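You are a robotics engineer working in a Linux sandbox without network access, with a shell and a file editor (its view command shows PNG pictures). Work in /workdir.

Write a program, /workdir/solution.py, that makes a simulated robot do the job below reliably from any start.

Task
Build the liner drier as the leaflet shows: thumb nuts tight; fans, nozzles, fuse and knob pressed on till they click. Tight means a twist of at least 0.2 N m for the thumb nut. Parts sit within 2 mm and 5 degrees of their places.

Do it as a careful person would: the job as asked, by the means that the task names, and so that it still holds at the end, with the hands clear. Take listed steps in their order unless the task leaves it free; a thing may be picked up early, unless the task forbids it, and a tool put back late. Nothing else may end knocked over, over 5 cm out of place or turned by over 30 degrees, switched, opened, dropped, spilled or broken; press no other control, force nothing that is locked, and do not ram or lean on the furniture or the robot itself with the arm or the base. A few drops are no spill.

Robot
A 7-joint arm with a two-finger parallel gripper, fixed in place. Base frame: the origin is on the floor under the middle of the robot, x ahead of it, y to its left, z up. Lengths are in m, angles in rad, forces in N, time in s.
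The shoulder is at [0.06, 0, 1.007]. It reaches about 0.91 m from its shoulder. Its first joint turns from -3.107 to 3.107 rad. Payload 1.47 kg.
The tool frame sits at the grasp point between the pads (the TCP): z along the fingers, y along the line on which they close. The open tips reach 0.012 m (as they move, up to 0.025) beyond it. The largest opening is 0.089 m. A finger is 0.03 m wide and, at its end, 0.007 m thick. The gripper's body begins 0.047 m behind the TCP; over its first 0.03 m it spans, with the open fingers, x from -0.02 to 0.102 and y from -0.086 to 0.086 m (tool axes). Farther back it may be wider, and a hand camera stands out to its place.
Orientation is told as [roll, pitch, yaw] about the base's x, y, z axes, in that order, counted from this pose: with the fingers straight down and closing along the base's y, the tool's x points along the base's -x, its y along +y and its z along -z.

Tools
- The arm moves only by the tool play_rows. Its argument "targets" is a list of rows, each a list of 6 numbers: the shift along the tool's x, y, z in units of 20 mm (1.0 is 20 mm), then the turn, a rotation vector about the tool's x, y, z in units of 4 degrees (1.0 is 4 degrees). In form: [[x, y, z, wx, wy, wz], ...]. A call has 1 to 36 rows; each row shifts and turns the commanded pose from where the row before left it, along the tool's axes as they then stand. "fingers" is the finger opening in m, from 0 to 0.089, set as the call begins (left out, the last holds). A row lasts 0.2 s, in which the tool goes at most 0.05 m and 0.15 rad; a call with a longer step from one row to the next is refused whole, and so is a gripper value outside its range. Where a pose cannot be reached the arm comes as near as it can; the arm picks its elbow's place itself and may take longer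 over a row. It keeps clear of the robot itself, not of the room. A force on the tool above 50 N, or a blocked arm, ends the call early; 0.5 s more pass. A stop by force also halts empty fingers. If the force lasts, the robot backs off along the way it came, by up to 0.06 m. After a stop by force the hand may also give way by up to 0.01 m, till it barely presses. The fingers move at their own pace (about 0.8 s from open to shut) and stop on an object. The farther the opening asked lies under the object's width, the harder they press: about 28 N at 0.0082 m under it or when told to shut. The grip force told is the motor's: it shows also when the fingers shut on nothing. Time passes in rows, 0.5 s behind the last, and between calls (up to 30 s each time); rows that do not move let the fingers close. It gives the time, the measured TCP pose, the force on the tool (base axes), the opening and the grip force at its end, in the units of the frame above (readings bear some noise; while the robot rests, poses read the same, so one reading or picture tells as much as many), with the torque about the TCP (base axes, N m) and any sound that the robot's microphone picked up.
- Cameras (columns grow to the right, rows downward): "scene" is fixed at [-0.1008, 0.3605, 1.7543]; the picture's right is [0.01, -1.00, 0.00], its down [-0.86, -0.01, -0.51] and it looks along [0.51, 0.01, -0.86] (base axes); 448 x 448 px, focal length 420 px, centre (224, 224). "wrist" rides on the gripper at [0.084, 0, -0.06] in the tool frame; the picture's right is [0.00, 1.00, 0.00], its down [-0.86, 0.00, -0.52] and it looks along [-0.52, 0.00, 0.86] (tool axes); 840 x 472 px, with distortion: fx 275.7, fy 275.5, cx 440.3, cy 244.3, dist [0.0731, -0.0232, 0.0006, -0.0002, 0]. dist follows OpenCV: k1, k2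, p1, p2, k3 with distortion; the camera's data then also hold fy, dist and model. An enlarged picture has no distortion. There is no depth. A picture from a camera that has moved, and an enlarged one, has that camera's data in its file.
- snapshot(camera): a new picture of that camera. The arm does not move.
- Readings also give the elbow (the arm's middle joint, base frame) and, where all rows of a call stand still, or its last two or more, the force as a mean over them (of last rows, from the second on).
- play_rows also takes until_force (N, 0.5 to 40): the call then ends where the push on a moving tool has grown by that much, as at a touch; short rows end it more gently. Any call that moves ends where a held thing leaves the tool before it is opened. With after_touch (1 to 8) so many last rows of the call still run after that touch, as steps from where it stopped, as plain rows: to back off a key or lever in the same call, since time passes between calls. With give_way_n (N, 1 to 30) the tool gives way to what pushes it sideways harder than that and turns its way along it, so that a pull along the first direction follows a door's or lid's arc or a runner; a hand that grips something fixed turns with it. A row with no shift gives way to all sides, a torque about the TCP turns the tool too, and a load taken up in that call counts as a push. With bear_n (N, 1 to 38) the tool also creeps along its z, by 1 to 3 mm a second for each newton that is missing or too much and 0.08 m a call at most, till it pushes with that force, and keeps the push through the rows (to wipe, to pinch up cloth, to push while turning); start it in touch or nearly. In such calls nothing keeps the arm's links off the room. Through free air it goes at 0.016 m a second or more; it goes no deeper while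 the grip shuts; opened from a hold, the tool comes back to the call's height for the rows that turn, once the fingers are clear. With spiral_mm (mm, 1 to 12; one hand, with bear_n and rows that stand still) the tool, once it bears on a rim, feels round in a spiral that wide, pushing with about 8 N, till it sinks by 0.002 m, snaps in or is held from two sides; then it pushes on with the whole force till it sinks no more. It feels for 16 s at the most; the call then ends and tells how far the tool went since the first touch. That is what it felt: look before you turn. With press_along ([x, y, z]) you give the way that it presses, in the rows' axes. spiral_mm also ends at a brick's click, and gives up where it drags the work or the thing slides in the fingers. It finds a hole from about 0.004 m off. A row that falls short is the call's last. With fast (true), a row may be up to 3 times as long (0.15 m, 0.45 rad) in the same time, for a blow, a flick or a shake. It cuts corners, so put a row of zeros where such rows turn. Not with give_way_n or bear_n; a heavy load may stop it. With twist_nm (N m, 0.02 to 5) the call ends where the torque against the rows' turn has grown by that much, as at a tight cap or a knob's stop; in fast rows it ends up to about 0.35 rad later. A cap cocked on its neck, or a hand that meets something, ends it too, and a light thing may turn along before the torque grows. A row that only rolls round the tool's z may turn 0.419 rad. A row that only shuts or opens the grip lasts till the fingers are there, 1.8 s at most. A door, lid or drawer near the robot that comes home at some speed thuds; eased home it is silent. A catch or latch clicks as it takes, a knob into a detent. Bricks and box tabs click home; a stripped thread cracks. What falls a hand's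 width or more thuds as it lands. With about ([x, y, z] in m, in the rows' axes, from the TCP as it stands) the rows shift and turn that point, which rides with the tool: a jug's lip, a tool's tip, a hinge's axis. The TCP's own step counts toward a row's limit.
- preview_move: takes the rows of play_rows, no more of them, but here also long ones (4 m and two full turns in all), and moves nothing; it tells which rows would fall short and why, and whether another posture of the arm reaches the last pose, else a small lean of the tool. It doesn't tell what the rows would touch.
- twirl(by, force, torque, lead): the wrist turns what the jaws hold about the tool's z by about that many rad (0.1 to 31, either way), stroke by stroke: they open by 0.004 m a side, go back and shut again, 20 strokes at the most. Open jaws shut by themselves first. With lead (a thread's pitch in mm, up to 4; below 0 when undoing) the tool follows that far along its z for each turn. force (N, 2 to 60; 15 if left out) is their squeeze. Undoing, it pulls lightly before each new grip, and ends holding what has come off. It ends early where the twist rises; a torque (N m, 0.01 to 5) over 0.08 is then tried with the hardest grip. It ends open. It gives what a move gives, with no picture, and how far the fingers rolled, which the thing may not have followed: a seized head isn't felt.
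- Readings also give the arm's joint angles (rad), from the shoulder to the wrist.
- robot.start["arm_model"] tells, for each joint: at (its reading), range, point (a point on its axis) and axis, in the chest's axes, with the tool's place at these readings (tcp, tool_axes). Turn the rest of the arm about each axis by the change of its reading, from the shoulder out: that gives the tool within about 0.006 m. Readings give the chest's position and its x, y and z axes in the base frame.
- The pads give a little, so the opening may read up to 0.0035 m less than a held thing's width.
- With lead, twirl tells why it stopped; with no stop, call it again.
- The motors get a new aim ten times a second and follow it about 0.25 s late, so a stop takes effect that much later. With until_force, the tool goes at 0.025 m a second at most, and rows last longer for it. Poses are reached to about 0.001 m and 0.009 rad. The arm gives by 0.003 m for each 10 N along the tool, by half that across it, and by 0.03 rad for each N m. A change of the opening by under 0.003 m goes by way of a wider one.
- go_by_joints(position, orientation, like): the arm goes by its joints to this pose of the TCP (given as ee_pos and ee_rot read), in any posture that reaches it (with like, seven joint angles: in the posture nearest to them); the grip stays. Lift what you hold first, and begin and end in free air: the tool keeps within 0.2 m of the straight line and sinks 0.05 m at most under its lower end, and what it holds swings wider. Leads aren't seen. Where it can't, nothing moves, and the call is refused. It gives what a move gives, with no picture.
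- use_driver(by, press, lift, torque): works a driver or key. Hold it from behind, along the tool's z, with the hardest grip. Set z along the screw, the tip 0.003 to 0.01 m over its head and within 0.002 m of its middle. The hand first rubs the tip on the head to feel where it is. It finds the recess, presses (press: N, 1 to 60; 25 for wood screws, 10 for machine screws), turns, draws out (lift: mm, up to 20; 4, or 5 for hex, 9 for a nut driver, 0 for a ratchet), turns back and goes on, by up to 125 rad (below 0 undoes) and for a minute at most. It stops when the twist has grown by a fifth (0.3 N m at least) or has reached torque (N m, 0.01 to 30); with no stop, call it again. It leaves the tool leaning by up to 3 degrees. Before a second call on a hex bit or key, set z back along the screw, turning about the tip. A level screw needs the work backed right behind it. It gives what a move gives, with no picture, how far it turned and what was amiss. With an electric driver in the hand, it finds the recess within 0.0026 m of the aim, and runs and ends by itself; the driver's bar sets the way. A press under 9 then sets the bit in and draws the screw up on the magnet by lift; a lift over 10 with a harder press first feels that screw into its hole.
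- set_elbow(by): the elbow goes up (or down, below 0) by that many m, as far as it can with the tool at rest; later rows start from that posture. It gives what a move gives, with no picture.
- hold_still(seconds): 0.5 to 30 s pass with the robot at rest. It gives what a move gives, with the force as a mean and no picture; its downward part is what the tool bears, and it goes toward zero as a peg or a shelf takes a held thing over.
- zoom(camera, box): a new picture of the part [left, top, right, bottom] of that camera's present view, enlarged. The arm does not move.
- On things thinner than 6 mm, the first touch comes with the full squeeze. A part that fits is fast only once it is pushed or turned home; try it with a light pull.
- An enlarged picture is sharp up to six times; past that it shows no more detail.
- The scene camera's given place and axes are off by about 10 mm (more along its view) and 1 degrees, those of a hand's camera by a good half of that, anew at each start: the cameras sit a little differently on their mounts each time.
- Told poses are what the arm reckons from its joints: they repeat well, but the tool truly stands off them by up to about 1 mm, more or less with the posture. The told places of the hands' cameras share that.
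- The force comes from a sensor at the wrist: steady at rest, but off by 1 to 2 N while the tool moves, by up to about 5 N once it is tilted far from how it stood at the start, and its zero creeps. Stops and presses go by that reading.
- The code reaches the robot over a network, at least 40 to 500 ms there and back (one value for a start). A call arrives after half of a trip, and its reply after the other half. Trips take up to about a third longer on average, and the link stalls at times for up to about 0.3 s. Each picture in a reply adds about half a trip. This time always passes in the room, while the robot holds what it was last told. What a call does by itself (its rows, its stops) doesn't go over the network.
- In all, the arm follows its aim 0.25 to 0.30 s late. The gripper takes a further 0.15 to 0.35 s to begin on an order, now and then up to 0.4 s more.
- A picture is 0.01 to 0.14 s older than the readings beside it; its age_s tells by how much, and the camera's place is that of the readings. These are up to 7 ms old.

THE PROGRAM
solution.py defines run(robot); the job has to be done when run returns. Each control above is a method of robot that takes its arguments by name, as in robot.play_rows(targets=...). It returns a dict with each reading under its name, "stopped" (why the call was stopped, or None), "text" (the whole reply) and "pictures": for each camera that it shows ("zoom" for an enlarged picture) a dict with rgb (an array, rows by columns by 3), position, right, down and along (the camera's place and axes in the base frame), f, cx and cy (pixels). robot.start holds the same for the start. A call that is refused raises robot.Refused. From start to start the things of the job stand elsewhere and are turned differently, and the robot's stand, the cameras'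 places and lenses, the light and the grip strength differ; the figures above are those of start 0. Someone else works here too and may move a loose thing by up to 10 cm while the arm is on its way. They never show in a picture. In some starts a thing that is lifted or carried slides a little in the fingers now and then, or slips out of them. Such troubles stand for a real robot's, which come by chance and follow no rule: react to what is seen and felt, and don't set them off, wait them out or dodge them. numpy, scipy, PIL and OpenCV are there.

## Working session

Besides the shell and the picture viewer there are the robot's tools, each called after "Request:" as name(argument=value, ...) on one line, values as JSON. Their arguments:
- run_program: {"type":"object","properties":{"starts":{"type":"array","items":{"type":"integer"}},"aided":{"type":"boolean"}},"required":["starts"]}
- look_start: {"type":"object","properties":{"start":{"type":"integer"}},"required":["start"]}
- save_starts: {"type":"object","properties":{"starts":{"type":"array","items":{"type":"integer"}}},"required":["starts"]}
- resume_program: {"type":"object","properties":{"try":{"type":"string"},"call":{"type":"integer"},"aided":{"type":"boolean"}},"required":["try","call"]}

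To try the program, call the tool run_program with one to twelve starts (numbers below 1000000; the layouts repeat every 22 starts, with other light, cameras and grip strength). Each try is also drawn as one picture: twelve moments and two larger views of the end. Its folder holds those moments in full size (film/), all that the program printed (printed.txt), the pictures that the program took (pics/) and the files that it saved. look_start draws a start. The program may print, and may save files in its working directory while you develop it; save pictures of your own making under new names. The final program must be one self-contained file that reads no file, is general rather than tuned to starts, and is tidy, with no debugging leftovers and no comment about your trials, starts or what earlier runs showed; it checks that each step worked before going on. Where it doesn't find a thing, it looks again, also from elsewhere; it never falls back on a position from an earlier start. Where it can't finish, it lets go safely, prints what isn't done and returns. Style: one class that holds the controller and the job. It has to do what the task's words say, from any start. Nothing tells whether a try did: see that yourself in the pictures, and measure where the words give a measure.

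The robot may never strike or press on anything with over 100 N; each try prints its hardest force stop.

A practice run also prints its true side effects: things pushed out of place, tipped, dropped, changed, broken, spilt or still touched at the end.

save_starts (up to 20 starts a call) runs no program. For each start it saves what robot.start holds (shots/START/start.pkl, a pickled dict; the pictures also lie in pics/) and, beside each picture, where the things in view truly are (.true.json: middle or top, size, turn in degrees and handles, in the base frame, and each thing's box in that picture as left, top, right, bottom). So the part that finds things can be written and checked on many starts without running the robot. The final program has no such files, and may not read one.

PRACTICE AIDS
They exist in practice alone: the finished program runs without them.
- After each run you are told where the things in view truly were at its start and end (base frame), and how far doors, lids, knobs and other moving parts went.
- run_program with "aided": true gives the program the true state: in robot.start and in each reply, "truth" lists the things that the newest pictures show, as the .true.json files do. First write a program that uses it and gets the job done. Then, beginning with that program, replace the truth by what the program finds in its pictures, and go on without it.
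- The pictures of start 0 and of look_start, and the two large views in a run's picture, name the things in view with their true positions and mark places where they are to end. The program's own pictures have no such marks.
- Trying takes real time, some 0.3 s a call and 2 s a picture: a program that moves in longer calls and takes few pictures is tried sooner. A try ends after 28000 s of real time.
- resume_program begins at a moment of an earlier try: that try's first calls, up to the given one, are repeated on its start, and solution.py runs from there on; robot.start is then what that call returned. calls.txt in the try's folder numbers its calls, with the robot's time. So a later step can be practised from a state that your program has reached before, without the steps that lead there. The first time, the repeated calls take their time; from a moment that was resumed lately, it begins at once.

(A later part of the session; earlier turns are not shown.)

```bash
cd /workdir && cat src/a_geo.py src/d_arm.py src/e_map.py
```

```text
"""Builds the liner drier as its leaflet shows.

Every part is known by its shape. The program finds the parts by fitting these shapes to the edges in
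the hand camera's pictures, plans each grip against a height map of the bench, measures the part again
in the fingers, sets it in its place by feel and checks it there before it goes on.
"""
from functools import lru_cache
from itertools import islice, product, zip_longest
from types import SimpleNamespace as Record

import cv2
import numpy as np
from scipy import ndimage
from scipy.optimize import least_squares
from scipy.spatial.transform import Rotation

MM = 1e-3
X, Y, Z = np.eye(3)
inv, norm, rad = np.linalg.inv, np.linalg.norm, np.radians


# ---------------------------------------------------------------- poses (4 x 4 matrices)

def unit(v):
    return v / np.maximum(norm(v, axis=-1, keepdims=True), 1e-12)


def turn(vector):
    return Rotation.from_rotvec(vector).as_matrix()


def turn_of(matrix):
    return Rotation.from_matrix(matrix[:3, :3]).as_rotvec()


def heading(angle):
    return np.stack([np.cos(angle), np.sin(angle), np.zeros_like(angle)], axis=-1)


def pose(origin=(0, 0, 0), axes=np.eye(3)):
    matrix = np.eye(4)
    matrix[:3, :3], matrix[:3, 3] = axes, origin
    return matrix


def carry(matrix, points):
    return points @ matrix[:3, :3].T + matrix[:3, 3]


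def shifted(matrix, by):
    return pose(by) @ matrix


def nudged(matrix, step):
    """The pose shifted by step[:3] and turned about its own origin by step[3:6], in base axes."""
    return pose(matrix[:3, 3] + step[:3], turn(step[3:6]) @ matrix[:3, :3])


def swing(start, end):
    """The shortest turn that takes one direction to another."""
    axis = np.cross(start, end)
    if norm(axis) < 1e-9:
        axis = np.cross(start, X if abs(start[0]) < 0.9 else Y)
    return turn(unit(axis) * angle_between(start, end))


def angle_between(a, b):
    return np.arccos(np.clip(np.sum(unit(a) * unit(b), axis=-1), -1, 1))


def wrap(angle):
    return (angle + np.pi) % (2 * np.pi) - np.pi


# ---------------------------------------------------------------- shapes (given in mm, kept in m)
# A shape is a set of solids with the edges that a camera may see on them. An edge sample is a row of
# nine numbers: its place, its direction, and the way out of the solid.

def line(start, end, out=Z, spacing=3.0):
    start, end = np.array(start, float), np.array(end, float)
    count = int(np.clip(norm(end - start) / spacing, 3, 40))
    places = start + np.outer((np.arange(count) + 0.5) / count, end - start)
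    return np.hstack([places * MM, np.tile(np.r_[unit(end - start), unit(np.array(out, float))], (count, 1))])


def circle(radius, centre, out=(0, 1)):
    count = int(np.clip(3 * radius, 16, 48))
    spoke = heading(np.arange(count) * 2 * np.pi / count + radius)
    return np.hstack([(spoke * radius + centre) * MM, np.cross(Z, spoke), unit(spoke * out[0] + Z * out[1])])


def rectangle(x, y, z, out=Z):
    corners = [(x[0], y[0], z), (x[1], y[0], z), (x[1], y[1], z), (x[0], y[1], z)]
    return np.vstack([line(corners[i - 1], corners[i], out) for i in range(4)])


def turned(profile, at=(0, 0, 0)):
    """A turned solid from its outline of (radius, height) corners: up the outside, down the inside."""
    profile = np.array(profile, float)
    along = unit(np.roll(profile, -1, axis=0) - profile)
    normals = np.c_[along[:, 1], -along[:, 0]]
    edges = [circle(r, np.add(at, Z * z), normals[i] + normals[i - 1]) for i, (r, z) in enumerate(profile) if r > 0]
    reach = profile[:, 0].max()
    return Record(profile=profile * MM, normals=normals, at=np.array(at) * MM, edges=np.vstack(edges),
                  low=np.add(at, [-reach, -reach, profile[:, 1].min()]) * MM,
                  high=np.add(at, [reach, reach, profile[:, 1].max()]) * MM)


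def block(x, y, z):
    limits, edges = np.array([sorted(x), sorted(y), sorted(z)], float), []
    for axis in range(3):
        for a, b in ((0, 0), (0, 1), (1, 0), (1, 1)):
            sides = np.roll([0, a, b], axis)
            start, out = limits[[0, 1, 2], sides], np.roll([0, 2 * a - 1, 2 * b - 1], axis)
            edges.append(line(start, start + np.eye(3)[axis] * np.ptp(limits[axis]), out))
    return Record(profile=None, edges=np.vstack(edges), low=limits[:, 0] * MM, high=limits[:, 1] * MM)


def shape(*solids, marks=(), bulk=()):
    """Marks are further edges on the solids; bulk takes up room but shows no edges and hides nothing."""
    whole = [*solids, *bulk]
    low, high = np.min([s.low for s in whole], axis=0), np.max([s.high for s in whole], axis=0)
    return Record(solids=solids, whole=whole, edges=np.vstack([s.edges for s in solids] + list(marks)), low=low, high=high,
                  middle=(low + high) / 2, radius=norm(high - low) / 2, skins={})


def outline(solid, eye):
    """Edge samples along the two lines where a turned solid's sides curve out of the eye's sight."""
    rows, eye = [np.empty((0, 9))], eye - solid.at
    for start, end, (nr, nz) in zip(solid.profile, np.roll(solid.profile, -1, axis=0), solid.normals):
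        length = norm(end - start)
        cosine = (nr * start[0] - nz * (eye[2] - start[1])) / max(nr * np.hypot(*eye[:2]), 1e-9)
        if nr > 0.1 and length > 2.5 * MM and abs(cosine) < 1:
            count = int(max(3, length / (2 * MM)))
            r, z = (start + np.outer((np.arange(count) + 0.5) / count, end - start)).T
            for side in (-1, 1):
                spoke = heading(np.arctan2(eye[1], eye[0]) + side * np.arccos(cosine))
                fixed = np.tile(np.r_[nr * Z - nz * spoke, nr * spoke + nz * Z], (count, 1))
                rows.append(np.hstack([np.outer(r, spoke) + np.outer(z, Z) + solid.at, fixed]))
    return np.vstack(rows)


def blocked(solid, points, eye):
    """Tells for each point whether the solid lies between it and the eye."""
    rays = eye - points + 1e-12
    near, far = (solid.low - points) / rays, (solid.high - points) / rays
    hit = np.maximum(np.minimum(near, far).max(axis=1), 0) < np.minimum(np.maximum(near, far).min(axis=1), 1)
    if solid.profile is None or not hit.any():
        return hit
    (px, py, pz), (dx, dy, dz) = (points[hit] - solid.at).T[:, :, None], rays[hit].T[:, :, None]
    (r0, z0), (r1, z1) = solid.profile.T, np.roll(solid.profile, -1, axis=0).T
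    flat = np.abs(z1 - z0) < 1e-6
    t = (z0 - pz) / dz
    radius = np.hypot(px + t * dx, py + t * dy)
    crossed = flat & (t > 0) & (t < 1) & ((radius - r0) * (radius - r1) < 0)
    slope = (r1 - r0) / np.where(flat, 1, z1 - z0)
    r, dr = r0 + slope * (pz - z0), slope * dz
    a, b, c = dx * dx + dy * dy - dr * dr, px * dx + py * dy - r * dr, px * px + py * py - r * r
    square = b * b - a * c
    for side in (-1, 1):
        t = (side * np.sqrt(np.maximum(square, 0)) - b) / np.where(a == 0, 1e-15, a)
        crossed |= ~flat & (square > 0) & (t > 0) & (t < 1) & ((pz + t * dz - z0) * (pz + t * dz - z1) < 0)
    hit[hit] = crossed.any(axis=1)
    return hit


def hidden(points, eye, bodies):
    """Tells for each point whether one of the (shape, pose) bodies hides it from the eye."""
    result = np.zeros(len(points), bool)
    for form, place in bodies:
        back = inv(place)
        local_points, local_eye = carry(back, points), carry(back, eye)
        for solid in form.solids:
            result |= blocked(solid, local_points, local_eye)
    return result


# ---------------------------------------------------------------- the arm

SHOULDER = np.array([0.06, 0, 1.007])
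UPPER_ARM, FOREARM, FOREARM_BEND, WRIST_OFFSET, HAND_LENGTH = 0.2977, 0.3511, 0.2225, 0.076, 0.247
DOWN = np.diag([-1.0, 1, -1])
OUTWARD = np.diag([1.0, -1, -1])
ROLL_LIMIT = 2.65


def bearing(points):
    return np.arctan2(points[..., 1], points[..., 0] - SHOULDER[0])


def arm_terms(tool):
    """A tool pose as seen along the arm: bearing, radius, height, lean (two numbers) and roll. With no roll
    the camera faces away from the robot; joint 7 ends shortly before it faces the robot."""
    origin = tool[:3, 3]
    local = turn(-Z * bearing(origin)) @ tool[:3, :3]
    lean = swing(-Z, local[:, 2])
    side, joint = lean.T @ local[:, 0], posture(tool[None]).roll[0]
    return np.r_[bearing(origin), np.hypot(*(origin - SHOULDER)[:2]), origin[2], turn_of(lean)[:2],
                 joint + wrap(np.arctan2(side[1], side[0]) - joint)]


def tool_from(terms):
    angle, radius, height, lean_x, lean_y, roll = terms
    return pose(heading(angle) * radius + [SHOULDER[0], 0, height],
                turn(Z * angle) @ turn([lean_x, lean_y, 0]) @ turn(Z * roll) @ OUTWARD)


def posture(tools):
    """How the arm would stand, elbow up, for a stack of tool poses: its elbow and wrist, the length it has to
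    spare, and the angles of joints 5, 6 and 7."""
    origin, fingers, camera_side = tools[:, :3, 3], tools[:, :3, 2], tools[:, :3, 0]
    neck = origin - HAND_LENGTH * fingers
    forearm = unit(neck - SHOULDER) + 0.3 * Z
    for _ in range(6):
        offset = unit(forearm - fingers * np.sum(forearm * fingers, axis=1, keepdims=True))
        wrist = neck - WRIST_OFFSET * offset
        span, way = norm(wrist - SHOULDER, axis=1, keepdims=True), unit(wrist - SHOULDER)
        level = unit(np.cross(way, Z))
        along = np.clip((UPPER_ARM ** 2 - FOREARM ** 2 + span ** 2) / (2 * span), -UPPER_ARM, UPPER_ARM)
        elbow = SHOULDER + way * along + np.cross(level, way) * np.sqrt(UPPER_ARM ** 2 - along ** 2)
        link = unit(wrist - elbow)
        forearm = link * np.cos(FOREARM_BEND) - np.cross(level, link) * np.sin(FOREARM_BEND)
    hinge = np.cross(offset, fingers)
    return Record(elbow=elbow, wrist=wrist, span=span[:, 0], spare=UPPER_ARM + FOREARM - span[:, 0],
                  twist=angle_between(hinge, -level), bend=angle_between(forearm, fingers),
                  roll=np.arctan2(np.sum(hinge * camera_side, axis=1), np.sum(offset * camera_side, axis=1)))


def elbow_up_joints(tool):
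    """Roughly the joint angles of the posture that posture() describes."""
    arm = posture(tool[None])
    elbow, wrist = arm.elbow[0] - SHOULDER, arm.wrist[0] - SHOULDER
    around = np.arctan2(wrist[1], wrist[0])
    return [around, np.arctan2(elbow @ heading(around), elbow[2]) - 0.177, 0.0,
            angle_between(elbow, wrist - elbow) + 0.4, 0.0, arm.bend[0], -arm_terms(tool)[5]]


def within_reach(tool):
    """The pose, drawn in toward the robot as far as the arm needs."""
    for _ in range(60):
        if posture(tool[None]).spare[0] > 0.004:
            break
        tool = shifted(tool, -0.004 * heading(bearing(tool[:3, 3])))
    return tool


# ---------------------------------------------------------------- the height map of the bench

CELL, MAP_CORNER, MAP_SIZE = 0.002, np.array([-0.8, -0.5]), (900, 480)


def ticks(start, end, spacing):
    return np.linspace(start, end, int(np.ceil(norm(np.subtract(end, start)) / spacing)) + 1)


def skin(solids, spacing):
    """Points spread over the outside of solids. Turned ones are taken as closed at both ends."""
    clouds = []
    for solid in solids:
        if solid.profile is None:
            for axis in range(3):
                spans = [(a, b) if i == axis else ticks(a, b, spacing) for i, (a, b) in enumerate(zip(solid.low, solid.high))]
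                clouds.append(np.stack(np.meshgrid(*spans), axis=-1).reshape(-1, 3))
        else:
            corners = np.vstack([[0, solid.low[2]], solid.profile[:solid.profile[:, 1].argmax() + 1], [0, solid.high[2]]])
            for radius, height in np.vstack([ticks(a, b, spacing) for a, b in zip(corners, corners[1:])]):
                clouds.append(heading(ticks(0, 2 * np.pi, spacing / max(radius, 1e-6))) * radius + Z * height + solid.at)
    return np.vstack(clouds)


def skin_of(form, spacing):
    if spacing not in form.skins:
        form.skins[spacing] = skin(form.whole, spacing)
    return form.skins[spacing]


def cells_of(bench, points):
    flat = (points[..., :2] - bench[:2, 3]) @ bench[:2, :2]
    index = np.clip(np.rint((flat - MAP_CORNER) / CELL).astype(int), 0, np.subtract(MAP_SIZE, 1))
    return index[..., 0], index[..., 1]


def raised(heights, bench, bodies):
    """The height map with these (shape, pose) bodies added."""
    heights = heights.copy()
    for form, place in bodies:
        points = carry(place, skin_of(form, 0.7 * CELL))
        np.maximum.at(heights, cells_of(bench, points), points[:, 2].astype(np.float32))
    return heights


def widened(heights, margin):
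    size = 2 * int(round(margin / CELL)) + 1
    return cv2.dilate(heights, cv2.getStructuringElement(cv2.MORPH_ELLIPSE, (size, size)))


def headroom(heights, bench, tools, points):
    """For each of a stack of poses, how far the lowest of the points that it carries stays over the map."""
    local = inv(bench) @ tools
    local[:, :2, 3] -= MAP_CORNER - CELL / 2
    local[:, :2] /= CELL
    local[:, 2, 3] += bench[2, 3]
    x, y, z = (local[:, :3].astype(np.float32) @ np.c_[points, np.ones(len(points))].T.astype(np.float32)).transpose(1, 0, 2)
    under = heights[np.clip(x.astype(int), 0, MAP_SIZE[0] - 1), np.clip(y.astype(int), 0, MAP_SIZE[1] - 1)]
    return (z - under).min(axis=1)


def survey_site(views, guess):
    """The bench's frame with two height maps: the floor that parts lie on, and all that is fixed."""
    flat = (0.02, 0.02, 1e-5, 1e-4, 1e-4, 1)
    starts = level_guesses(views, guess, (-0.1, 0.1), (-0.1, 0.1), TABLE.edges[TABLE.edges[:, 2] < 0.2 * MM][::2],
                           rad(np.arange(-8, 8.1, 0.5)), 3, 0.004)
    bench = max((fit(TABLE, start, views, (8, 4, 2, 1), flat) for start in starts + [guess]), key=lambda r: r.share).pose
    bench = pose([*bench[:2, 3], guess[2, 3]], turn(Z * np.arctan2(bench[1, 0], bench[0, 0])))
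    x, y = np.meshgrid(*[corner + np.arange(size) * CELL for corner, size in zip(MAP_CORNER, MAP_SIZE)], indexing="ij")
    floor = np.where((x > TABLE_CORNER[0]) & (y > TABLE_CORNER[1]), bench[2, 3], bench[2, 3] - 0.1).astype(np.float32)
    low = [(TABLE, bench)]
    for side in (-0.5 * BOARD_SPACING, 0.5 * BOARD_SPACING):
        starts = level_guesses(views, bench, (side - 0.12, side + 0.12), (-0.12, 0.12), rectangle((-124.5, 124.5), (-134.5, 134.5), 8)[::2],
                               rad(np.arange(-10, 10.1, 1)), 1, 0.004)
        low += [(BOARD, fit(BOARD, start, views, (4, 2, 1), flat).pose) for start in starts]
    tall = [(form, fit(form, bench @ place, views, (12, 8, 4, 2, 1), flat).pose) for form, place in (LEAFLET, POLISHER)]
    floor = raised(floor, bench, low)
    fixed = raised(floor, bench, tall)
    for solid in BACK_ROW.solids:
        within = (x >= solid.low[0]) & (x <= solid.high[0]) & (y >= solid.low[1]) & (y <= solid.high[1])
        fixed[within] = np.maximum(fixed[within], bench[2, 3] + solid.high[2])
    return Record(bench=bench, bare_floor=floor, bare_fixed=fixed, tall=tall)


def brim(site, bodies):
    """How high a loose part may rest, with these bodies on the bench."""
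    return widened(raised(site.stand, site.bench, bodies), 0.004)


def stand_base(site, base):
    """Adds the base to the site's maps. A loose part rests no lower than the floor."""
    floor = raised(site.bare_floor, site.bench, [(SLAB, base)])
    hollow = raised(np.zeros_like(floor), site.bench, [(HOLLOWS, base)]) > 0
    site.floor = -widened(-floor - hollow * np.float32(SLAB.low[2]), 0.004)
    site.stand = raised(site.bare_floor, site.bench, [(BASE, base)])
    site.base, site.fixed = base, raised(site.bare_fixed, site.bench, [(BASE, base)])
```

```bash
cd /workdir && cat src/c_fit.py src/b_models.py
```

```text
# ---------------------------------------------------------------- pictures and shape fitting

def make_view(picture, screens=()):
    """A picture without distortion, its camera's pose, and the bodies (the fingers) that stand before it."""
    axes = Rotation.from_matrix(np.column_stack([picture["right"], picture["down"], picture["along"]])).as_matrix()
    camera = pose(picture["position"], axes)
    return Record(rgb=np.asarray(picture["rgb"], np.uint8), told=camera, camera=camera, f=picture["f"],
                  centre=np.array([picture["cx"], picture["cy"]]) - 0.5, screens=list(screens), layers={})


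def project(view, points):
    """The pixels and depths of points."""
    local = (points - view.camera[:3, 3]) @ view.camera[:3, :3]
    depth = np.maximum(local[..., 2], 1e-3)
    return local[..., :2] / depth[..., None] * view.f + view.centre, depth


def inside(view, pixels, margin=3):
    return np.all((pixels > margin) & (pixels < np.array(view.rgb.shape[1::-1]) - 1 - margin), axis=-1)


def rays_of(view, pixels):
    flat = (np.asarray(pixels, float) - view.centre) / view.f
    return unit(np.concatenate([flat, np.ones_like(flat[..., :1])], axis=-1) @ view.camera[:3, :3].T)


def on_plane(view, pixels, height):
    rays, eye = rays_of(view, pixels), view.camera[:3, 3]
    return eye + rays * (height - eye[2]) / np.minimum(rays[..., 2:], -1e-3)


def sample(image, pixels):
    """The image's values at pixels (rows by columns by 2)."""
    return cv2.remap(image, pixels.astype(np.float32), None, cv2.INTER_LINEAR, borderMode=cv2.BORDER_CONSTANT)


def gradients(view, stride):
    """The picture's structure tensor (xx, xy, yy) for a search in steps of so many pixels."""
    if stride not in view.layers:
        image = cv2.GaussianBlur(np.log(view.rgb.astype(np.float32) + 25), (0, 0), 0.8 * stride)
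        gx, gy = (cv2.Sobel(image, cv2.CV_32F, i, 1 - i, scale=stride / 8) for i in (1, 0))
        view.layers[stride] = np.dstack([(gx * gx).sum(2), (gx * gy).sum(2), (gy * gy).sum(2)])
    return view.layers[stride]


def edge_strength(tensor, nx, ny):
    """How much of an edge with this normal there is: the contrast across it less that along it."""
    xx, xy, yy = tensor[..., 0], tensor[..., 1], tensor[..., 2]
    across = np.maximum(xx * nx * nx + 2 * xy * nx * ny + yy * ny * ny, 0)
    return np.sqrt(across) - 1.5 * np.sqrt(np.maximum(xx + yy - across, 0))


def visible_edges(form, place, view, screens=()):
    """The shape's edge samples (in its own frame) that the view should show."""
    eye = view.camera[:3, 3]
    local_eye = carry(inv(place), eye)
    edges = np.vstack([form.edges] + [outline(s, local_eye) for s in form.solids if s.profile is not None])
    edges = edges[inside(view, project(view, carry(place, edges[:, :3]))[0])]
    lifted = carry(place, edges[:, :3] + 0.15 * MM * edges[:, 6:])
    return edges[~hidden(lifted, eye, [(form, place), *view.screens, *screens])]


def edges_in_view(view, place, edges):
    """The edge samples' places, pixels, normals in the picture and m per pixel."""
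    points = carry(place, edges[:, :3])
    pixels, depth = project(view, points)
    ahead = unit(project(view, points + 0.1 * MM * edges[:, 3:6] @ place[:3, :3].T)[0] - pixels)
    return points, pixels, ahead[:, ::-1] * [-1, 1], depth / view.f


def match_edges(view, place, edges, spread):
    """Looks across each edge sample, about spread (m) far, for the picture's edge. Gives the samples' places,
    how far off their edges are (m), the direction of that, and how much each match counts (0 to 1)."""
    points, pixels, normals, scale = edges_in_view(view, place, edges)
    width = np.maximum(spread / scale, 0.7)
    stride = int(2 ** np.clip(np.floor(np.log2(np.median(width) / 3)), 0, 3))
    reach = int(min(np.ceil(2.5 * np.median(width) / stride) + 2, 30))
    steps = np.arange(-reach, reach + 1) * stride
    tensor = sample(gradients(view, stride), pixels[:, None] + steps[:, None] * normals[:, None])
    strength = np.maximum(edge_strength(tensor, normals[:, :1], normals[:, 1:]), 0)
    before, here, after = strength[:, :-2], strength[:, 1:-1], strength[:, 2:]
    offsets = steps[1:-1] + stride * 0.5 * (after - before) / np.maximum(2 * here - before - after, 1e-9)
    peak = (here > before) & (here >= after)
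    offsets = np.where(peak, offsets, 0)
    worth = peak * here ** 2 / (here ** 2 + 0.025 ** 2) * np.exp(-0.5 * (offsets / width[:, None]) ** 2)
    best = np.arange(len(points)), worth.argmax(axis=1)
    slant = np.sum(normals * (pixels - view.centre), axis=1) / view.f
    across = np.c_[normals, -slant] @ view.camera[:3, :3].T
    return points, offsets[best] * scale, across, worth[best]


def fit(form, place, views, spreads=(2, 1, 0.5, 0.25), hold=(0.02,) * 3 + (1,) * 3, screens=()):
    """Moves the shape till its edges lie on those in the views. The spreads (mm) narrow the search stage by
    stage; hold tells how far (m and rad, base axes) the pose is expected to lie from its start.
    Gives the pose and the share of the edges that were found."""
    start, stiffness = place, 1 / np.square(hold)
    found = shown = 0
    for spread in spreads:
        seen = [(view, visible_edges(form, place, view, screens)) for view in views]
        seen = [(view, edges) for view, edges in seen if len(edges) > 5]
        for _ in range(4):
            drift = np.r_[place[:3, 3] - start[:3, 3], turn_of(place @ inv(start))]
            matrix, vector, found, shown = np.diag(stiffness), -stiffness * drift, 0, 0
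            for view, edges in seen:
                points, offsets, across, worth = match_edges(view, place, edges, spread * MM)
                rows = np.c_[across, np.cross(points - place[:3, 3], across)]
                weighted = rows.T * worth / (2 * spread * MM) ** 2
                matrix, vector = matrix + weighted @ rows, vector + weighted @ offsets
                found, shown = found + worth.sum(), shown + len(worth)
            place = nudged(place, np.linalg.solve(matrix, vector))
    return Record(pose=place, share=found / max(shown, 60))


# ---------------------------------------------------------------- the kit, the bench and the hand

BENCH_TOP, BOARD_THICKNESS, BASE_HEIGHT = 0.74, 0.008, 0.045
WELLS, STUDS, FUSE_HOLE, KNOB_SHAFT, SLOT = (-100, 100), (-26, 26), (-35, -58), (35, -58), (0, 60)


def pin(radius, height, at):
    return turned([(0, 0.12), (radius, 0.12), (radius, height - 1.1), (radius - 1, height), (0, height)], (*at, 0))


SLAB = shape(block((-144.8, 144.8), (-79.8, 79.8), (-17.7, 0)))
BASE = shape(*SLAB.solids,
             *[turned([(23, 0.12), (23, 6.7), (19, 7.8), (19, 0.12)], (x, 0, 0)) for x in WELLS],
             *[pin(3, 26.2, (x, 0)) for x in STUDS], pin(3, 12.1, KNOB_SHAFT),
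             marks=[circle(14.4, (x, 0, 0)) for x in WELLS]
             + [circle(5.4, (*FUSE_HOLE, 0)), rectangle((-35.65, 35.65), (53.35, 66.65), 0)])
HOLLOWS = shape(*[pin(14.4, 2, (x, 0)) for x in WELLS], pin(5.4, 2, FUSE_HOLE), block((-35.65, 35.65), (53.35, 66.65), (0, 2)))

BOARD = shape(block((-124.5, 124.5), (-134.5, 134.5), (0.12, 8)))
BOARD_SPACING = 0.61


def kind(name, count, form, crown, colour=None, patches=(), two_sided=False):
    """One kind of part, upright on z = 0 as it is built in. Its crown is the outline that shows best from above;
    its patches are samples of the faces that have its colour."""
    patches = np.vstack([np.empty((0, 9)), *patches])
    return Record(name=name, count=count, form=form, crown=crown, colour=colour, patches=patches, two_sided=two_sided,
                  round=form.solids[0].profile is not None, mark=patches[:, :3].mean(axis=0) if len(patches) else form.middle)


def rings(height, *radii, out=(0, 1)):
    return np.vstack([circle(radius, Z * height, out) for radius in radii])


def belts(*corners):
    return np.vstack([circle(radius, Z * height, (1, 0)) for radius, height in corners])


def window(x, z):
    corners = np.array([(-x, 6, z), (x, 6, z), (x, 6, 42 - z), (-x, 6, 42 - z)])
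    return np.vstack([line(corners[i - 1] * [1, y, 1], corners[i] * [1, y, 1], Y * y) for i in range(4) for y in (-1, 1)])


HUE_ANGLES = {"red": 1, "orange": -43, "yellow": -83, "teal": 174, "blue": 121}
MOTOR = kind("motor", 2, shape(turned([(0, 0), (14, 0), (14, 24), (14, 34), (14, 37), (13, 38), (2, 38), (2, 49.2),
                                       (1.2, 50), (0, 50)])), rings(38, 13.5), "blue", [belts((14, 28), (14, 30))])
FAN = kind("fan", 2, shape(turned([(21, 0), (21, 11), (19, 11), (19, 0)]),
                           turned([(0, 0), (8, 0), (8, 12.4), (6, 16), (0, 16)])), rings(11, 21, 19, 8))
DUCT = kind("duct", 2, shape(turned([(33, 0), (33, 3.2), (27, 3.2), (27, 66), (24.2, 66), (24.2, 0)])), rings(66, 27, 24.2), "black")
BAR = kind("clamp bar", 1, shape(block((-71.4, 71.4), (-10.85, 10.85), (0, 8.65)), marks=[circle(3.5, (x, 0, 8.65)) for x in STUDS]),
           rectangle((-71.4, 71.4), (-10.85, 10.85), 8.65), two_sided=True)
NUT = kind("thumb nut", 2, shape(turned([(13.1, 0), (13.25, 11), (12.3, 12), (4.1, 12), (3.3, 11.2), (3.3, 0)]), marks=[rings(12, 4.05)]),
           rings(12, 12.9, 3.8), "yellow", [rings(12, 8), rings(0, 8, out=(0, -1))], two_sided=True)
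KNOB = kind("knob", 1, shape(turned([(0, 0), (13, 0), (13, 12), (12.75, 12), (12.75, 15.3), (11.25, 17), (0, 17)]), marks=[rings(0, 3.1, out=(0, -1))]),
            rings(16, 12.5), "yellow", [rings(17, 1, 2, 3)])
FUSE = kind("fuse", 1, shape(turned([(0, 0), (5, 0), (5, 16), (9, 16), (9, 28.8), (7.8, 30), (0, 30)])),
            rings(29, 8.7), "red", [rings(30, 5), belts((9, 19), (9, 25))])
FILTER = kind("filter", 1, shape(block((-35, 35), (-6, 6), (0, 42)), marks=[window(30, 6)]),
              rectangle((-35, 35), (-21, 21), 12), "blue", [window(32.5, 3)], two_sided=True)
BARREL = kind("heater barrel", 2, shape(turned([(23, 0), (23, 9), (27, 9), (27, 26), (27, 36), (23.5, 36), (23.5, 26), (19, 26), (19, 0)])),
              rings(36, 27, 23.5), "orange", [rings(36, 25.2), belts((27, 14), (27, 21), (27, 31))])
NOZZLE = kind("nozzle", 2, shape(turned([(23, 0), (23, 9), (27, 9), (27, 24), (17, 58.8), (13.4, 58.8), (20, 24), (20, 0)]),
                                 bulk=[turned([(0, 58), (15, 58), (11, 65), (4, 69), (0, 69)])]),
              rings(58.8, 17, 13.4), "teal", [belts((27, 16)), rings(33, 24.5, out=(3, 1)), rings(47, 20.5, out=(3, 1))])
RING = kind("spare ring", 1, shape(turned([(10.6, 0), (10.6, 10), (6.4, 10), (6.4, 0)])), rings(10, 10.6, 6.4), "black", [rings(10, 8.5)], two_sided=True)
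KINDS = DUCT, BARREL, NOZZLE, FILTER, BAR, FAN, NUT, KNOB, FUSE, RING, MOTOR
NOZZLE_SAG = rad(16)
FILTER_FLAT = pose([0, 0.021, 0.006], turn(X * np.pi / 2))

# The bench's frame has x along the front edge and y toward the back. What stands along the back is kept clear of.
TABLE_CORNER = np.array([-0.46, -0.2])
TABLE = shape(block((298, 397), (165, 264), (0.12, 7)),
              marks=[line((x, -200, 0), (x + 290, -200, 0), spacing=8) for x in (-460, -170, 120, 410)]
              + [line((-460, -200, 0), (-460, 180, 0), spacing=6)])
LEAFLET = shape(block((-456, -35), (0, 4), (0, 345))), pose([0, 0.195, 0.005], turn(-X * rad(28)))
POLISHER = shape(block((-65, 65), (-61, 61), (0.12, 47)), block((33, 57), (-66, -61), (8, 26)),
                 turned([(0, 47), (34, 47), (34, 50.4), (25.5, 60), (25.5, 101), (16, 101), (16, 126), (0, 126)])), pose([0.2, 0.24, 0])
BACK_ROW = shape(block((-25, 105), (265, 365), (0, 32)), turned([(0, 0), (27, 0), (27, 28), (0, 28)], (347, 215, 0)),
                 block((486, 1100), (85, 222), (0, 5)), *[block((x - 8, x + 8), (215, 280), (0, 13)) for x in (490, 558, 625)],
                 block((400, 1100), (295, 380), (0, 160)), block((-460, 1100), (380, 480), (0, 600)))


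def tip_reach(width):
    """How far the finger tips stand beyond the TCP at this opening."""
    return np.sqrt(0.055 ** 2 - (width / 2 - 0.009) ** 2) - 0.030


def finger_blocks(width):
    half, tip = width / 2 / MM, tip_reach(width) / MM
    steps = ((0, 7, 17.5, 0, 15.5), (0, 13.5, 40, 17.5, 15.5), (0, 22, 50, 40, 16), (4, 34, 70, 50, 16))
    return [block((-x, x), (side * (half + inner), side * (half + outer)), (tip - back, tip - front))
            for inner, outer, back, front, x in steps for side in (-1, 1)]


def hand_blocks(width):
    knuckles = max(width / 2 / MM + 42, 62)
    return [block((-21, 21), (-52, 52), (-80, -47)), block((-16, 16), (-knuckles, knuckles), (-95, -47)),
            block((-38, 38), (-55, 55), (-135, -80)), block((-52, -20), (-18, 18), (-110, -62)),
            block((66, 108), (-16, 16), (-85, -47)), block((30, 70), (-8, 8), (-115, -72)),
            block((-45, 45), (-45, 45), (-290, -135))]
```

```bash
cd /workdir && cat src/f_find.py
```

```text
# ---------------------------------------------------------------- finding things

def hues(rgb):
    """Red and blue against green, as logarithms."""
    light = np.log(rgb.astype(np.float32) + 6)
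    return np.stack([light[..., 0] - light[..., 1], light[..., 2] - light[..., 1]], axis=-1)


def cast_of(rgb):
    """The hue that grey things have in this picture."""
    return np.median(hues(cv2.blur(rgb, (3, 3))).reshape(-1, 2), axis=0)


def grid_on(frame, x_range, y_range, cell):
    x, y = np.meshgrid(np.arange(*x_range, cell), np.arange(*y_range, cell))
    return carry(frame, np.dstack([x, y, np.zeros_like(x)]))


def find_bench(view):
    """The frame midway between the two parts boards (x toward the beige one, y toward the back), or None."""
    tint = hues(cv2.blur(view.rgb, (3, 3))) - cast_of(view.rgb)
    boards = np.dstack([norm(tint - hue, axis=-1) < 0.06 for hue in ((-0.2, -0.11), (0.05, -0.14))]).astype(np.float32)
    cell, best = 0.01, (0.4, None)
    gap = int(round(BOARD_SPACING / cell))
    for yaw in rad(np.arange(0, 360, 2)):
        frame = pose([0.4, 0.2, BENCH_TOP + BOARD_THICKNESS], turn(Z * yaw))
        grid = grid_on(frame, (-1, 1), (-0.7, 0.7), cell)
        cover = cv2.blur(sample(boards, project(view, grid)[0]), (25, 27))
        score = cover[:, :-gap, 0] + cover[:, gap:, 1]
        row, column = np.unravel_index(score.argmax(), score.shape)
        if score[row, column] > best[0]:
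            middle = (grid[row, column] + grid[row, column + gap]) / 2
            best = score[row, column], pose(middle - Z * BOARD_THICKNESS, frame[:3, :3])
    return best[1]


def level_edges(views, frame, x_range, y_range, cell):
    """The views' edges as they would lie in the frame's plane: one layer for each of twelve directions."""
    grid = grid_on(frame, x_range, y_range, cell / 2)
    angles = np.arange(12) * np.pi / 12
    total, count = np.zeros((12, *grid[::2, ::2].shape[:2]), np.float32), np.zeros(grid[::2, ::2].shape[:2], np.float32)
    for view in views:
        pixels = project(view, grid)[0]
        shown = inside(view, pixels, 8)
        if shown[::2, ::2].any():
            x, y, wide, high = cv2.boundingRect(shown[::2, ::2].astype(np.uint8))
            fine, coarse = np.s_[2 * y:2 * (y + high), 2 * x:2 * (x + wide)], np.s_[y:y + high, x:x + wide]
            tensor = gradients(Record(rgb=sample(view.rgb, pixels[fine]), layers={}), 1)
            for layer, angle in zip(total, angles):
                strength = np.maximum(edge_strength(tensor, np.float32(np.cos(angle)), np.float32(np.sin(angle))), 0)
                worth = strength ** 2 / (strength ** 2 + 0.03 ** 2) * shown[fine]
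                layer[coarse] += cv2.dilate(worth, np.ones((3, 3)))[::2, ::2]
            count += shown[::2, ::2]
    return total / np.maximum(count, 1)


def level_guesses(views, frame, x_range, y_range, edges, yaws, most, cell=0.002):
    """The likeliest poses on the frame's plane of a shape with these edges, which all lie at one height."""
    pad = int(norm(edges[:, :2], axis=1).max() / cell) + 2
    border = np.array([-pad, pad]) * cell
    layers = level_edges(views, shifted(frame, Z * edges[:, 2].mean()), x_range + border, y_range + border, cell)
    high, wide = np.subtract(layers.shape[1:], 2 * pad)
    scores = np.zeros((len(yaws), high, wide), np.float32)
    for score, yaw in zip(scores, yaws):
        cells = np.rint(edges[:, :3] @ turn(Z * yaw).T / cell).astype(int) + pad
        ways = np.rint((np.arctan2(edges[:, 4], edges[:, 3]) + yaw) / np.pi * 12 + 6).astype(int) % 12
        for (x, y, _), way in zip(cells, ways):
            score += layers[way, y:y + high, x:x + wide]
    best = scores.max(axis=0) / len(edges)
    rows, columns = np.nonzero((best == cv2.dilate(best, np.ones((13, 13)))) & (best > 0.2))
    order = np.argsort(-best[rows, columns])[:most]
    return [frame @ pose([x_range[0] + x * cell, y_range[0] + y * cell, 0], turn(Z * yaws[scores[:, y, x].argmax()]))
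            for y, x in zip(rows[order], columns[order])]


def showing(views, place, most):
    """The views that show this place, those with it nearest to their middle first."""
    offsets = [np.abs(project(view, place[:3, 3])[0] / view.rgb.shape[1::-1] - 0.5).max() for view in views]
    return [views[i] for i in np.argsort(offsets)[:most] if offsets[i] < 0.5]


def base_guesses(views, bench):
    """The likeliest poses of the base by its outline, each both ways round."""
    top = rectangle((-145, 145), (-80, 80), 0)[::2]
    guesses = level_guesses(views, shifted(bench, Z * BASE_HEIGHT), (-0.35, 0.35), (-0.2, 0.2), top, rad(np.arange(0, 180, 2)), 3, 0.004)
    return [guess @ pose(axes=turn(Z * yaw)) for guess in guesses for yaw in (0, np.pi)]


def find_base(views, bench):
    """The best fit of the bare base in one of the views, or None."""
    fits = [fit(BASE, place, [view], (6, 3, 1.5, 0.8, 0.5)) for place in base_guesses(views, bench) for view in showing(views, place, 1)]
    return max((result for result in fits if result.share > 0.35), key=lambda result: result.share, default=None)


def camera_error(views, base):
    """How the hand camera truly sits against where it is told to be, and the base's pose: the two that make
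    all the views of the base agree. Also gives the number of views that do."""
    def misfit(x):
        place = nudged(base, x[6:])
        gaps = [(p[:3, 3] - place[:3, 3], turn_of(p @ inv(place)))
                for p in (told @ nudged(error, x[:6]) @ local for told, local in seen)]
        level = (place[2, 3] - BENCH_TOP - BASE_HEIGHT) / 0.001
        return np.r_[(np.array(gaps).reshape(-1, 2, 3) / [[0.0004], [0.002]]).ravel(), x[:6] / 0.02, level]

    error = np.eye(4)
    for spreads in ((8, 4, 2, 1, 0.5), (4, 2, 1, 0.5), (1, 0.5, 0.25)):
        fits = [fit(BASE, base, [view], spreads) for view in views]
        seen = [(view.told, inv(view.camera) @ result.pose) for view, result in zip(views, fits) if result.share > 0.52]
        step = least_squares(misfit, np.zeros(12), loss="soft_l1", x_scale=1e-3).x
        error, base = nudged(error, step[:6]), nudged(base, step[6:])
        for view in views:
            view.camera = view.told @ error
    return Record(error=error, base=base, views=len(seen))


def paint(view, colour):
    """Tells for each pixel whether it has this colour."""
    if colour not in view.layers:
        rgb = cv2.blur(view.rgb, (3, 3))
        if colour == "black":
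            view.layers[colour] = rgb.max(axis=2) < 0.48 * np.percentile(rgb.max(axis=2), 80)
        else:
            tint = hues(rgb) - view.cast
            length = norm(tint, axis=-1)
            view.layers[colour] = (length > 0.33) & (tint @ heading(rad(HUE_ANGLES[colour]))[:2] > 0.94 * length)
    return view.layers[colour]


def colour_match(kind, place, views, screens=()):
    """How well (0 to 1) the views have the part's colour where it should show."""
    points, normals, hits = carry(place, kind.patches[:, :3]), kind.patches[:, 6:] @ place[:3, :3].T, [[True] * 3]
    for view in views if len(points) else ():
        eye, pixels = view.camera[:3, 3], project(view, points)[0]
        shown = inside(view, pixels) & (np.sum(normals * unit(eye - points), axis=1) > 0.4)
        shown &= ~hidden(points + 0.5 * MM * normals, eye, [(kind.form, place), *view.screens, *screens])
        hits.append(paint(view, kind.colour)[tuple(np.rint(pixels[shown]).astype(int).T[::-1])])
    return min(np.concatenate(hits).mean() / 0.65, 1)


def tilts(angles, spacing):
    """Turns that lean the z axis by these angles (degrees), all the way round."""
    return [turn(heading(way) * angle) for angle in rad(angles)
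            for way in np.linspace(0, 2 * np.pi, max(int(round(2 * np.pi * np.sin(angle) / rad(spacing))), 1), endpoint=False)]


def rested(site, form, place):
    """The pose, raised or lowered till the shape rests on the floor under it."""
    return shifted(place, -Z * headroom(site.floor, site.bench, place[None], skin_of(form, 0.004))[0])


def squared(kind, place):
    """The nearest pose in which the part stands square on one of its faces, or lies on its side."""
    up = place[2, :3]
    if kind.round and abs(up[2]) < 0.7:
        sag = NOZZLE_SAG if kind is NOZZLE else 0
        up = unit(up * [1, 1, 0]) * np.cos(sag) - Z * np.sin(sag)
    else:
        up = np.sign(up) * (np.abs(up) == np.abs(up).max())
    axes = swing(place[:3, :3] @ up, Z) @ place[:3, :3] if up @ place[2, :3] < 1 - 1e-12 else place[:3, :3]
    return pose(carry(place, kind.form.middle) - axes @ kind.form.middle, axes)


def distance(kind, place, other):
    """How far the part's ends or corners are apart in two poses."""
    points = np.array([kind.form.low, kind.form.high]) * (Z if kind.round else 1)
    return norm(carry(place, points) - carry(other, points), axis=1).max()


def best_fit(site, kind, guesses, views, screens=(), coarse=4):
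    """The best that comes of fitting the part from each of the guessed poses. It has to rest on something and be none
    of the screens; one that rests square is preferred."""
    def worth(result):
        if any(form is kind.form and norm(carry(at, form.middle) - carry(result.pose, form.middle)) < 0.012 for form, at in screens):
            return 0
        over, under = (headroom(heights, site.bench, result.pose[None], skin_of(kind.form, 0.004))[0] for heights in (highest, site.floor))
        return result.share * np.clip(1.15 - max(over, -under) / 0.015, 0, 1) * (0.85 if result.pose[2, 2] < -0.5 else 1)

    def rank(result):
        return worth(result) * (0.5 + 0.5 * colour_match(kind, result.pose, views, screens))

    highest = brim(site, screens)
    finest = max(np.min([project(view, guesses[0][:3, 3])[1] / view.f for view in views]) / MM * 0.7, 0.2 * len(views))
    spreads, results = np.geomspace(coarse, finest, 5), [Record(pose=place) for place in guesses]
    for stage, keep in ((spreads[:2], 6), (spreads[1:4], 2), (spreads[3:], 1)):
        results = [fit(kind.form, r.pose, views, stage, (0.01,) * 3 + (0.5,) * 3, screens) for r in results]
        results = sorted(results, key=rank, reverse=True)[:keep]
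    free = results[0]
    square = fit(kind.form, rested(site, kind.form, squared(kind, free.pose)), views, spreads[1:], (0.01, 0.01, 1e-4, 1e-3, 1e-3, 0.5), screens)
    best = square if rank(square) > 0.88 * rank(free) else free
    return Record(kind=kind, pose=best.pose, share=worth(best) * colour_match(kind, best.pose, views, screens))


def colour_spots(kind, views, height):
    """Where the views show patches of the part's colour and size, taken to lie at this height."""
    spots = []
    for view in views if kind.colour else ():
        mask = cv2.morphologyEx(paint(view, kind.colour).astype(np.uint8), cv2.MORPH_CLOSE, np.ones((5, 5)))
        _, _, stats, centres = cv2.connectedComponentsWithStats(mask)
        for (x, y, wide, high, area), centre in zip(stats[1:], centres[1:]):
            spot = on_plane(view, centre, height)
            radius = kind.form.radius * view.f / project(view, spot)[1]
            whole = inside(view, np.array([[x, y], [x + wide, y + high]]), 1).all()
            if whole and area > 0.03 * radius ** 2 and max(wide, high) < 2.4 * radius:
                spots.append(spot)
    return spots


def tumbled(site, kind, pivot, spot, view):
    """Guesses at a part in all the attitudes that it can rest in, each with its pivot on the sight line to the spot."""
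    attitudes = tilts([0, 18, 36], 20) + tilts([90 + np.degrees(NOZZLE_SAG) * (kind is NOZZLE)], 20) + tilts([180] * (not kind.two_sided and kind is not MOTOR and kind is not NOZZLE), 20)
    if not kind.round:
        flat = FILTER_FLAT[:3, :3] if kind is FILTER else np.eye(3)
        attitudes = [turn(Z * yaw) @ axes for yaw in rad(np.arange(0, 180, 12)) for axes in (flat, np.eye(3))[:1 + (kind is FILTER)]]
    guesses = []
    for axes in attitudes:
        height = carry(rested(site, kind.form, pose(spot - axes @ pivot, axes)), pivot)[2]
        guesses.append(pose(on_plane(view, project(view, spot)[0], height) - axes @ pivot, axes))
    return guesses


def find_parts(site, views, wanted, known, level, x_range, y_range):
    """Finds so many parts of each wanted kind, or fewer, in this area of a level frame and apart from the known bodies."""
    fixtures = np.where(site.bare_fixed > site.bare_floor + 0.002, 2, 0).astype(np.float32)
    found, taken = [], raised(fixtures, site.bench, known + [(BASE, site.base)])

    def vacant(point, underside=level[2, 3]):
        on_bench = np.all(carry(inv(site.bench), point)[:2] > TABLE_CORNER - 0.004)
        cell = cells_of(site.bench, point)
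        return on_bench and underside > taken[cell] - 0.003 and point[2] > site.floor[cell] - 0.005

    def lacking(kind):
        return wanted.get(kind.name, 0) - sum(part.kind is kind for part in found)

    def accept(parts, enough):
        for part in sorted(parts, key=lambda part: -part.share):
            underside = carry(part.pose, skin_of(part.kind.form, 0.008))[:, 2].min()
            if part.share > enough and lacking(part.kind) and vacant(carry(part.pose, part.kind.form.middle), underside):
                found.append(part)
                taken[:] = raised(taken, site.bench, [(part.kind.form, part.pose)])

    doubtful, screens = {}, known + [(SLAB, site.base)]
    for kind in filter(lacking, KINDS):
        yaws = [0] if kind.round else rad(np.arange(0, 180, 2))
        places = level_guesses(views, level, x_range, y_range, kind.crown, yaws, 60)
        doubtful[kind.name] = parts = []
        for place in [place @ FILTER_FLAT if kind is FILTER else place for place in places]:
            near = showing(views, place @ pose(kind.form.middle), 3)
            if near and lacking(kind) and len(parts) < kind.count + 4 and vacant(carry(place, kind.form.middle)):
                parts.append(best_fit(site, kind, [place], near, screens))
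                accept(parts[-1:], 0.5)
    for kind in filter(lacking, KINDS):
        parts, tried = sorted(doubtful[kind.name], key=lambda part: -part.share), []
        spots = [(kind.form.middle, carry(part.pose, kind.form.middle)) for part in parts if 0.3 < part.share < 0.5]
        spots += [(kind.mark, spot) for spot in colour_spots(kind, views, level[2, 3] + kind.mark[2])]
        for pivot, spot in spots if kind is not RING else ():
            near = showing(views, pose(spot), 3)
            if near and vacant(spot) and all(norm((spot - other)[:2]) > 0.015 for other in tried):
                tried.append(spot)
                parts.append(best_fit(site, kind, tumbled(site, kind, pivot, spot, near[0]), near, screens))
        accept(parts, 0.33)
    return found


def find_astray(site, kind, views, known, level, rows):
    """Looks for a fallen part that may lean or perch anyhow on the base or the known bodies, in a box 0.32 m long
    that stands on a level frame and is made of rows 0.08 m wide. Gives the part or None."""
    form, screens, half = kind.form, known + [(SLAB, site.base)], np.array([0.36, 0.24 + max(rows)])

    def cells(view, points):
        """Where the view shows the points against the level."""
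        return (carry(inv(level), on_plane(view, project(view, points)[0], level[2, 3]))[:, :2] + half) / CELL

    def strange_edges(view):
        layers = level_edges([view], level, (-half[0], half[0]), (-half[1], half[1]), CELL)
        points = np.vstack([carry(place, visible_edges(other, place, view, screens)[:, :3]) for other, place in known + [(BASE, site.base)]])
        x, y = np.rint(np.clip(cells(view, points), 0, 2 * half / CELL - 1)).astype(int).T
        layers[:, y, x] = 0
        return layers

    def scores(view, layers, place):
        """How well the part's edges would match after each of the steps."""
        edges, middle = visible_edges(form, place, view), carry(place, form.middle)
        edges = edges[::len(edges) // 60 + 1]
        at, ahead = (cells(view, carry(place, edges[:, :3] + edges[:, 3:6] * along)) for along in (0, MM))
        ways = np.rint(np.arctan2(*(ahead - at).T[::-1]) / np.pi * 12 + 6).astype(int) % 12
        index = np.ravel_multi_index((ways, *np.rint(at).astype(int).T[::-1]), layers.shape, mode="clip")
        shifts = np.rint(cells(view, middle + steps) - cells(view, middle[None])).astype(int) @ [1, layers.shape[2]]
        return layers.take(index[:, None] + shifts, mode="clip").sum(axis=0) / max(len(edges), 30)

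    def apart(place):
        """Tells whether the part would lie in the open, not within or behind a known body."""
        sunk = [hidden(carry(place, edges[:, :3] - 1.2 * MM * edges[:, 6:]), view.camera[:3, 3], screens)
                for view in views for edges in [visible_edges(form, place, view)]]
        return np.concatenate([[True], *sunk]).mean() < 0.3

    steps = np.array(list(product(*[np.arange(-0.04, 0.04, 0.004)] * 2, np.arange(-0.016, 0.016, 0.004)))) @ level[:3, :3].T
    tiles, highest = product((-0.12, -0.04, 0.04, 0.12), rows, np.arange(0.012, 0.12, 0.032)), brim(site, known)
    tiles = [tile for tile in carry(level, np.array(list(tiles))) if tile[2] - 0.016 < highest[cells_of(site.bench, tile + steps)].max()]
    attitudes = [lean @ turn(Z * spin) for lean in tilts(np.arange(0, 91 if kind.two_sided else 181, 20), 22)
                 for spin in rad(np.arange(0, 180, 180 if kind.round else 20))]
    edges_seen, guesses = [(view, strange_edges(view)) for view in views], []
    for axes, tile in product(attitudes, tiles):
        place = pose(tile - axes @ form.middle - Z * ((skin_of(form, 0.008) - form.middle) @ axes[2]).min(), axes)
        total = sum(scores(view, layers, place) for view, layers in edges_seen)
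        guesses.append((total.max(), shifted(place, steps[total.argmax()])))
    guesses = sorted(guesses, key=lambda guess: -guess[0])[:500]
    guesses.sort(key=lambda guess: -guess[0] * (1 + colour_match(kind, guess[1], views, screens)))
    guesses = list(islice(filter(apart, [place for _, place in guesses]), 40))
    part = guesses and best_fit(site, kind, guesses, views, screens)
    return part if part and part.share > 0.47 and apart(part.pose) else None
```

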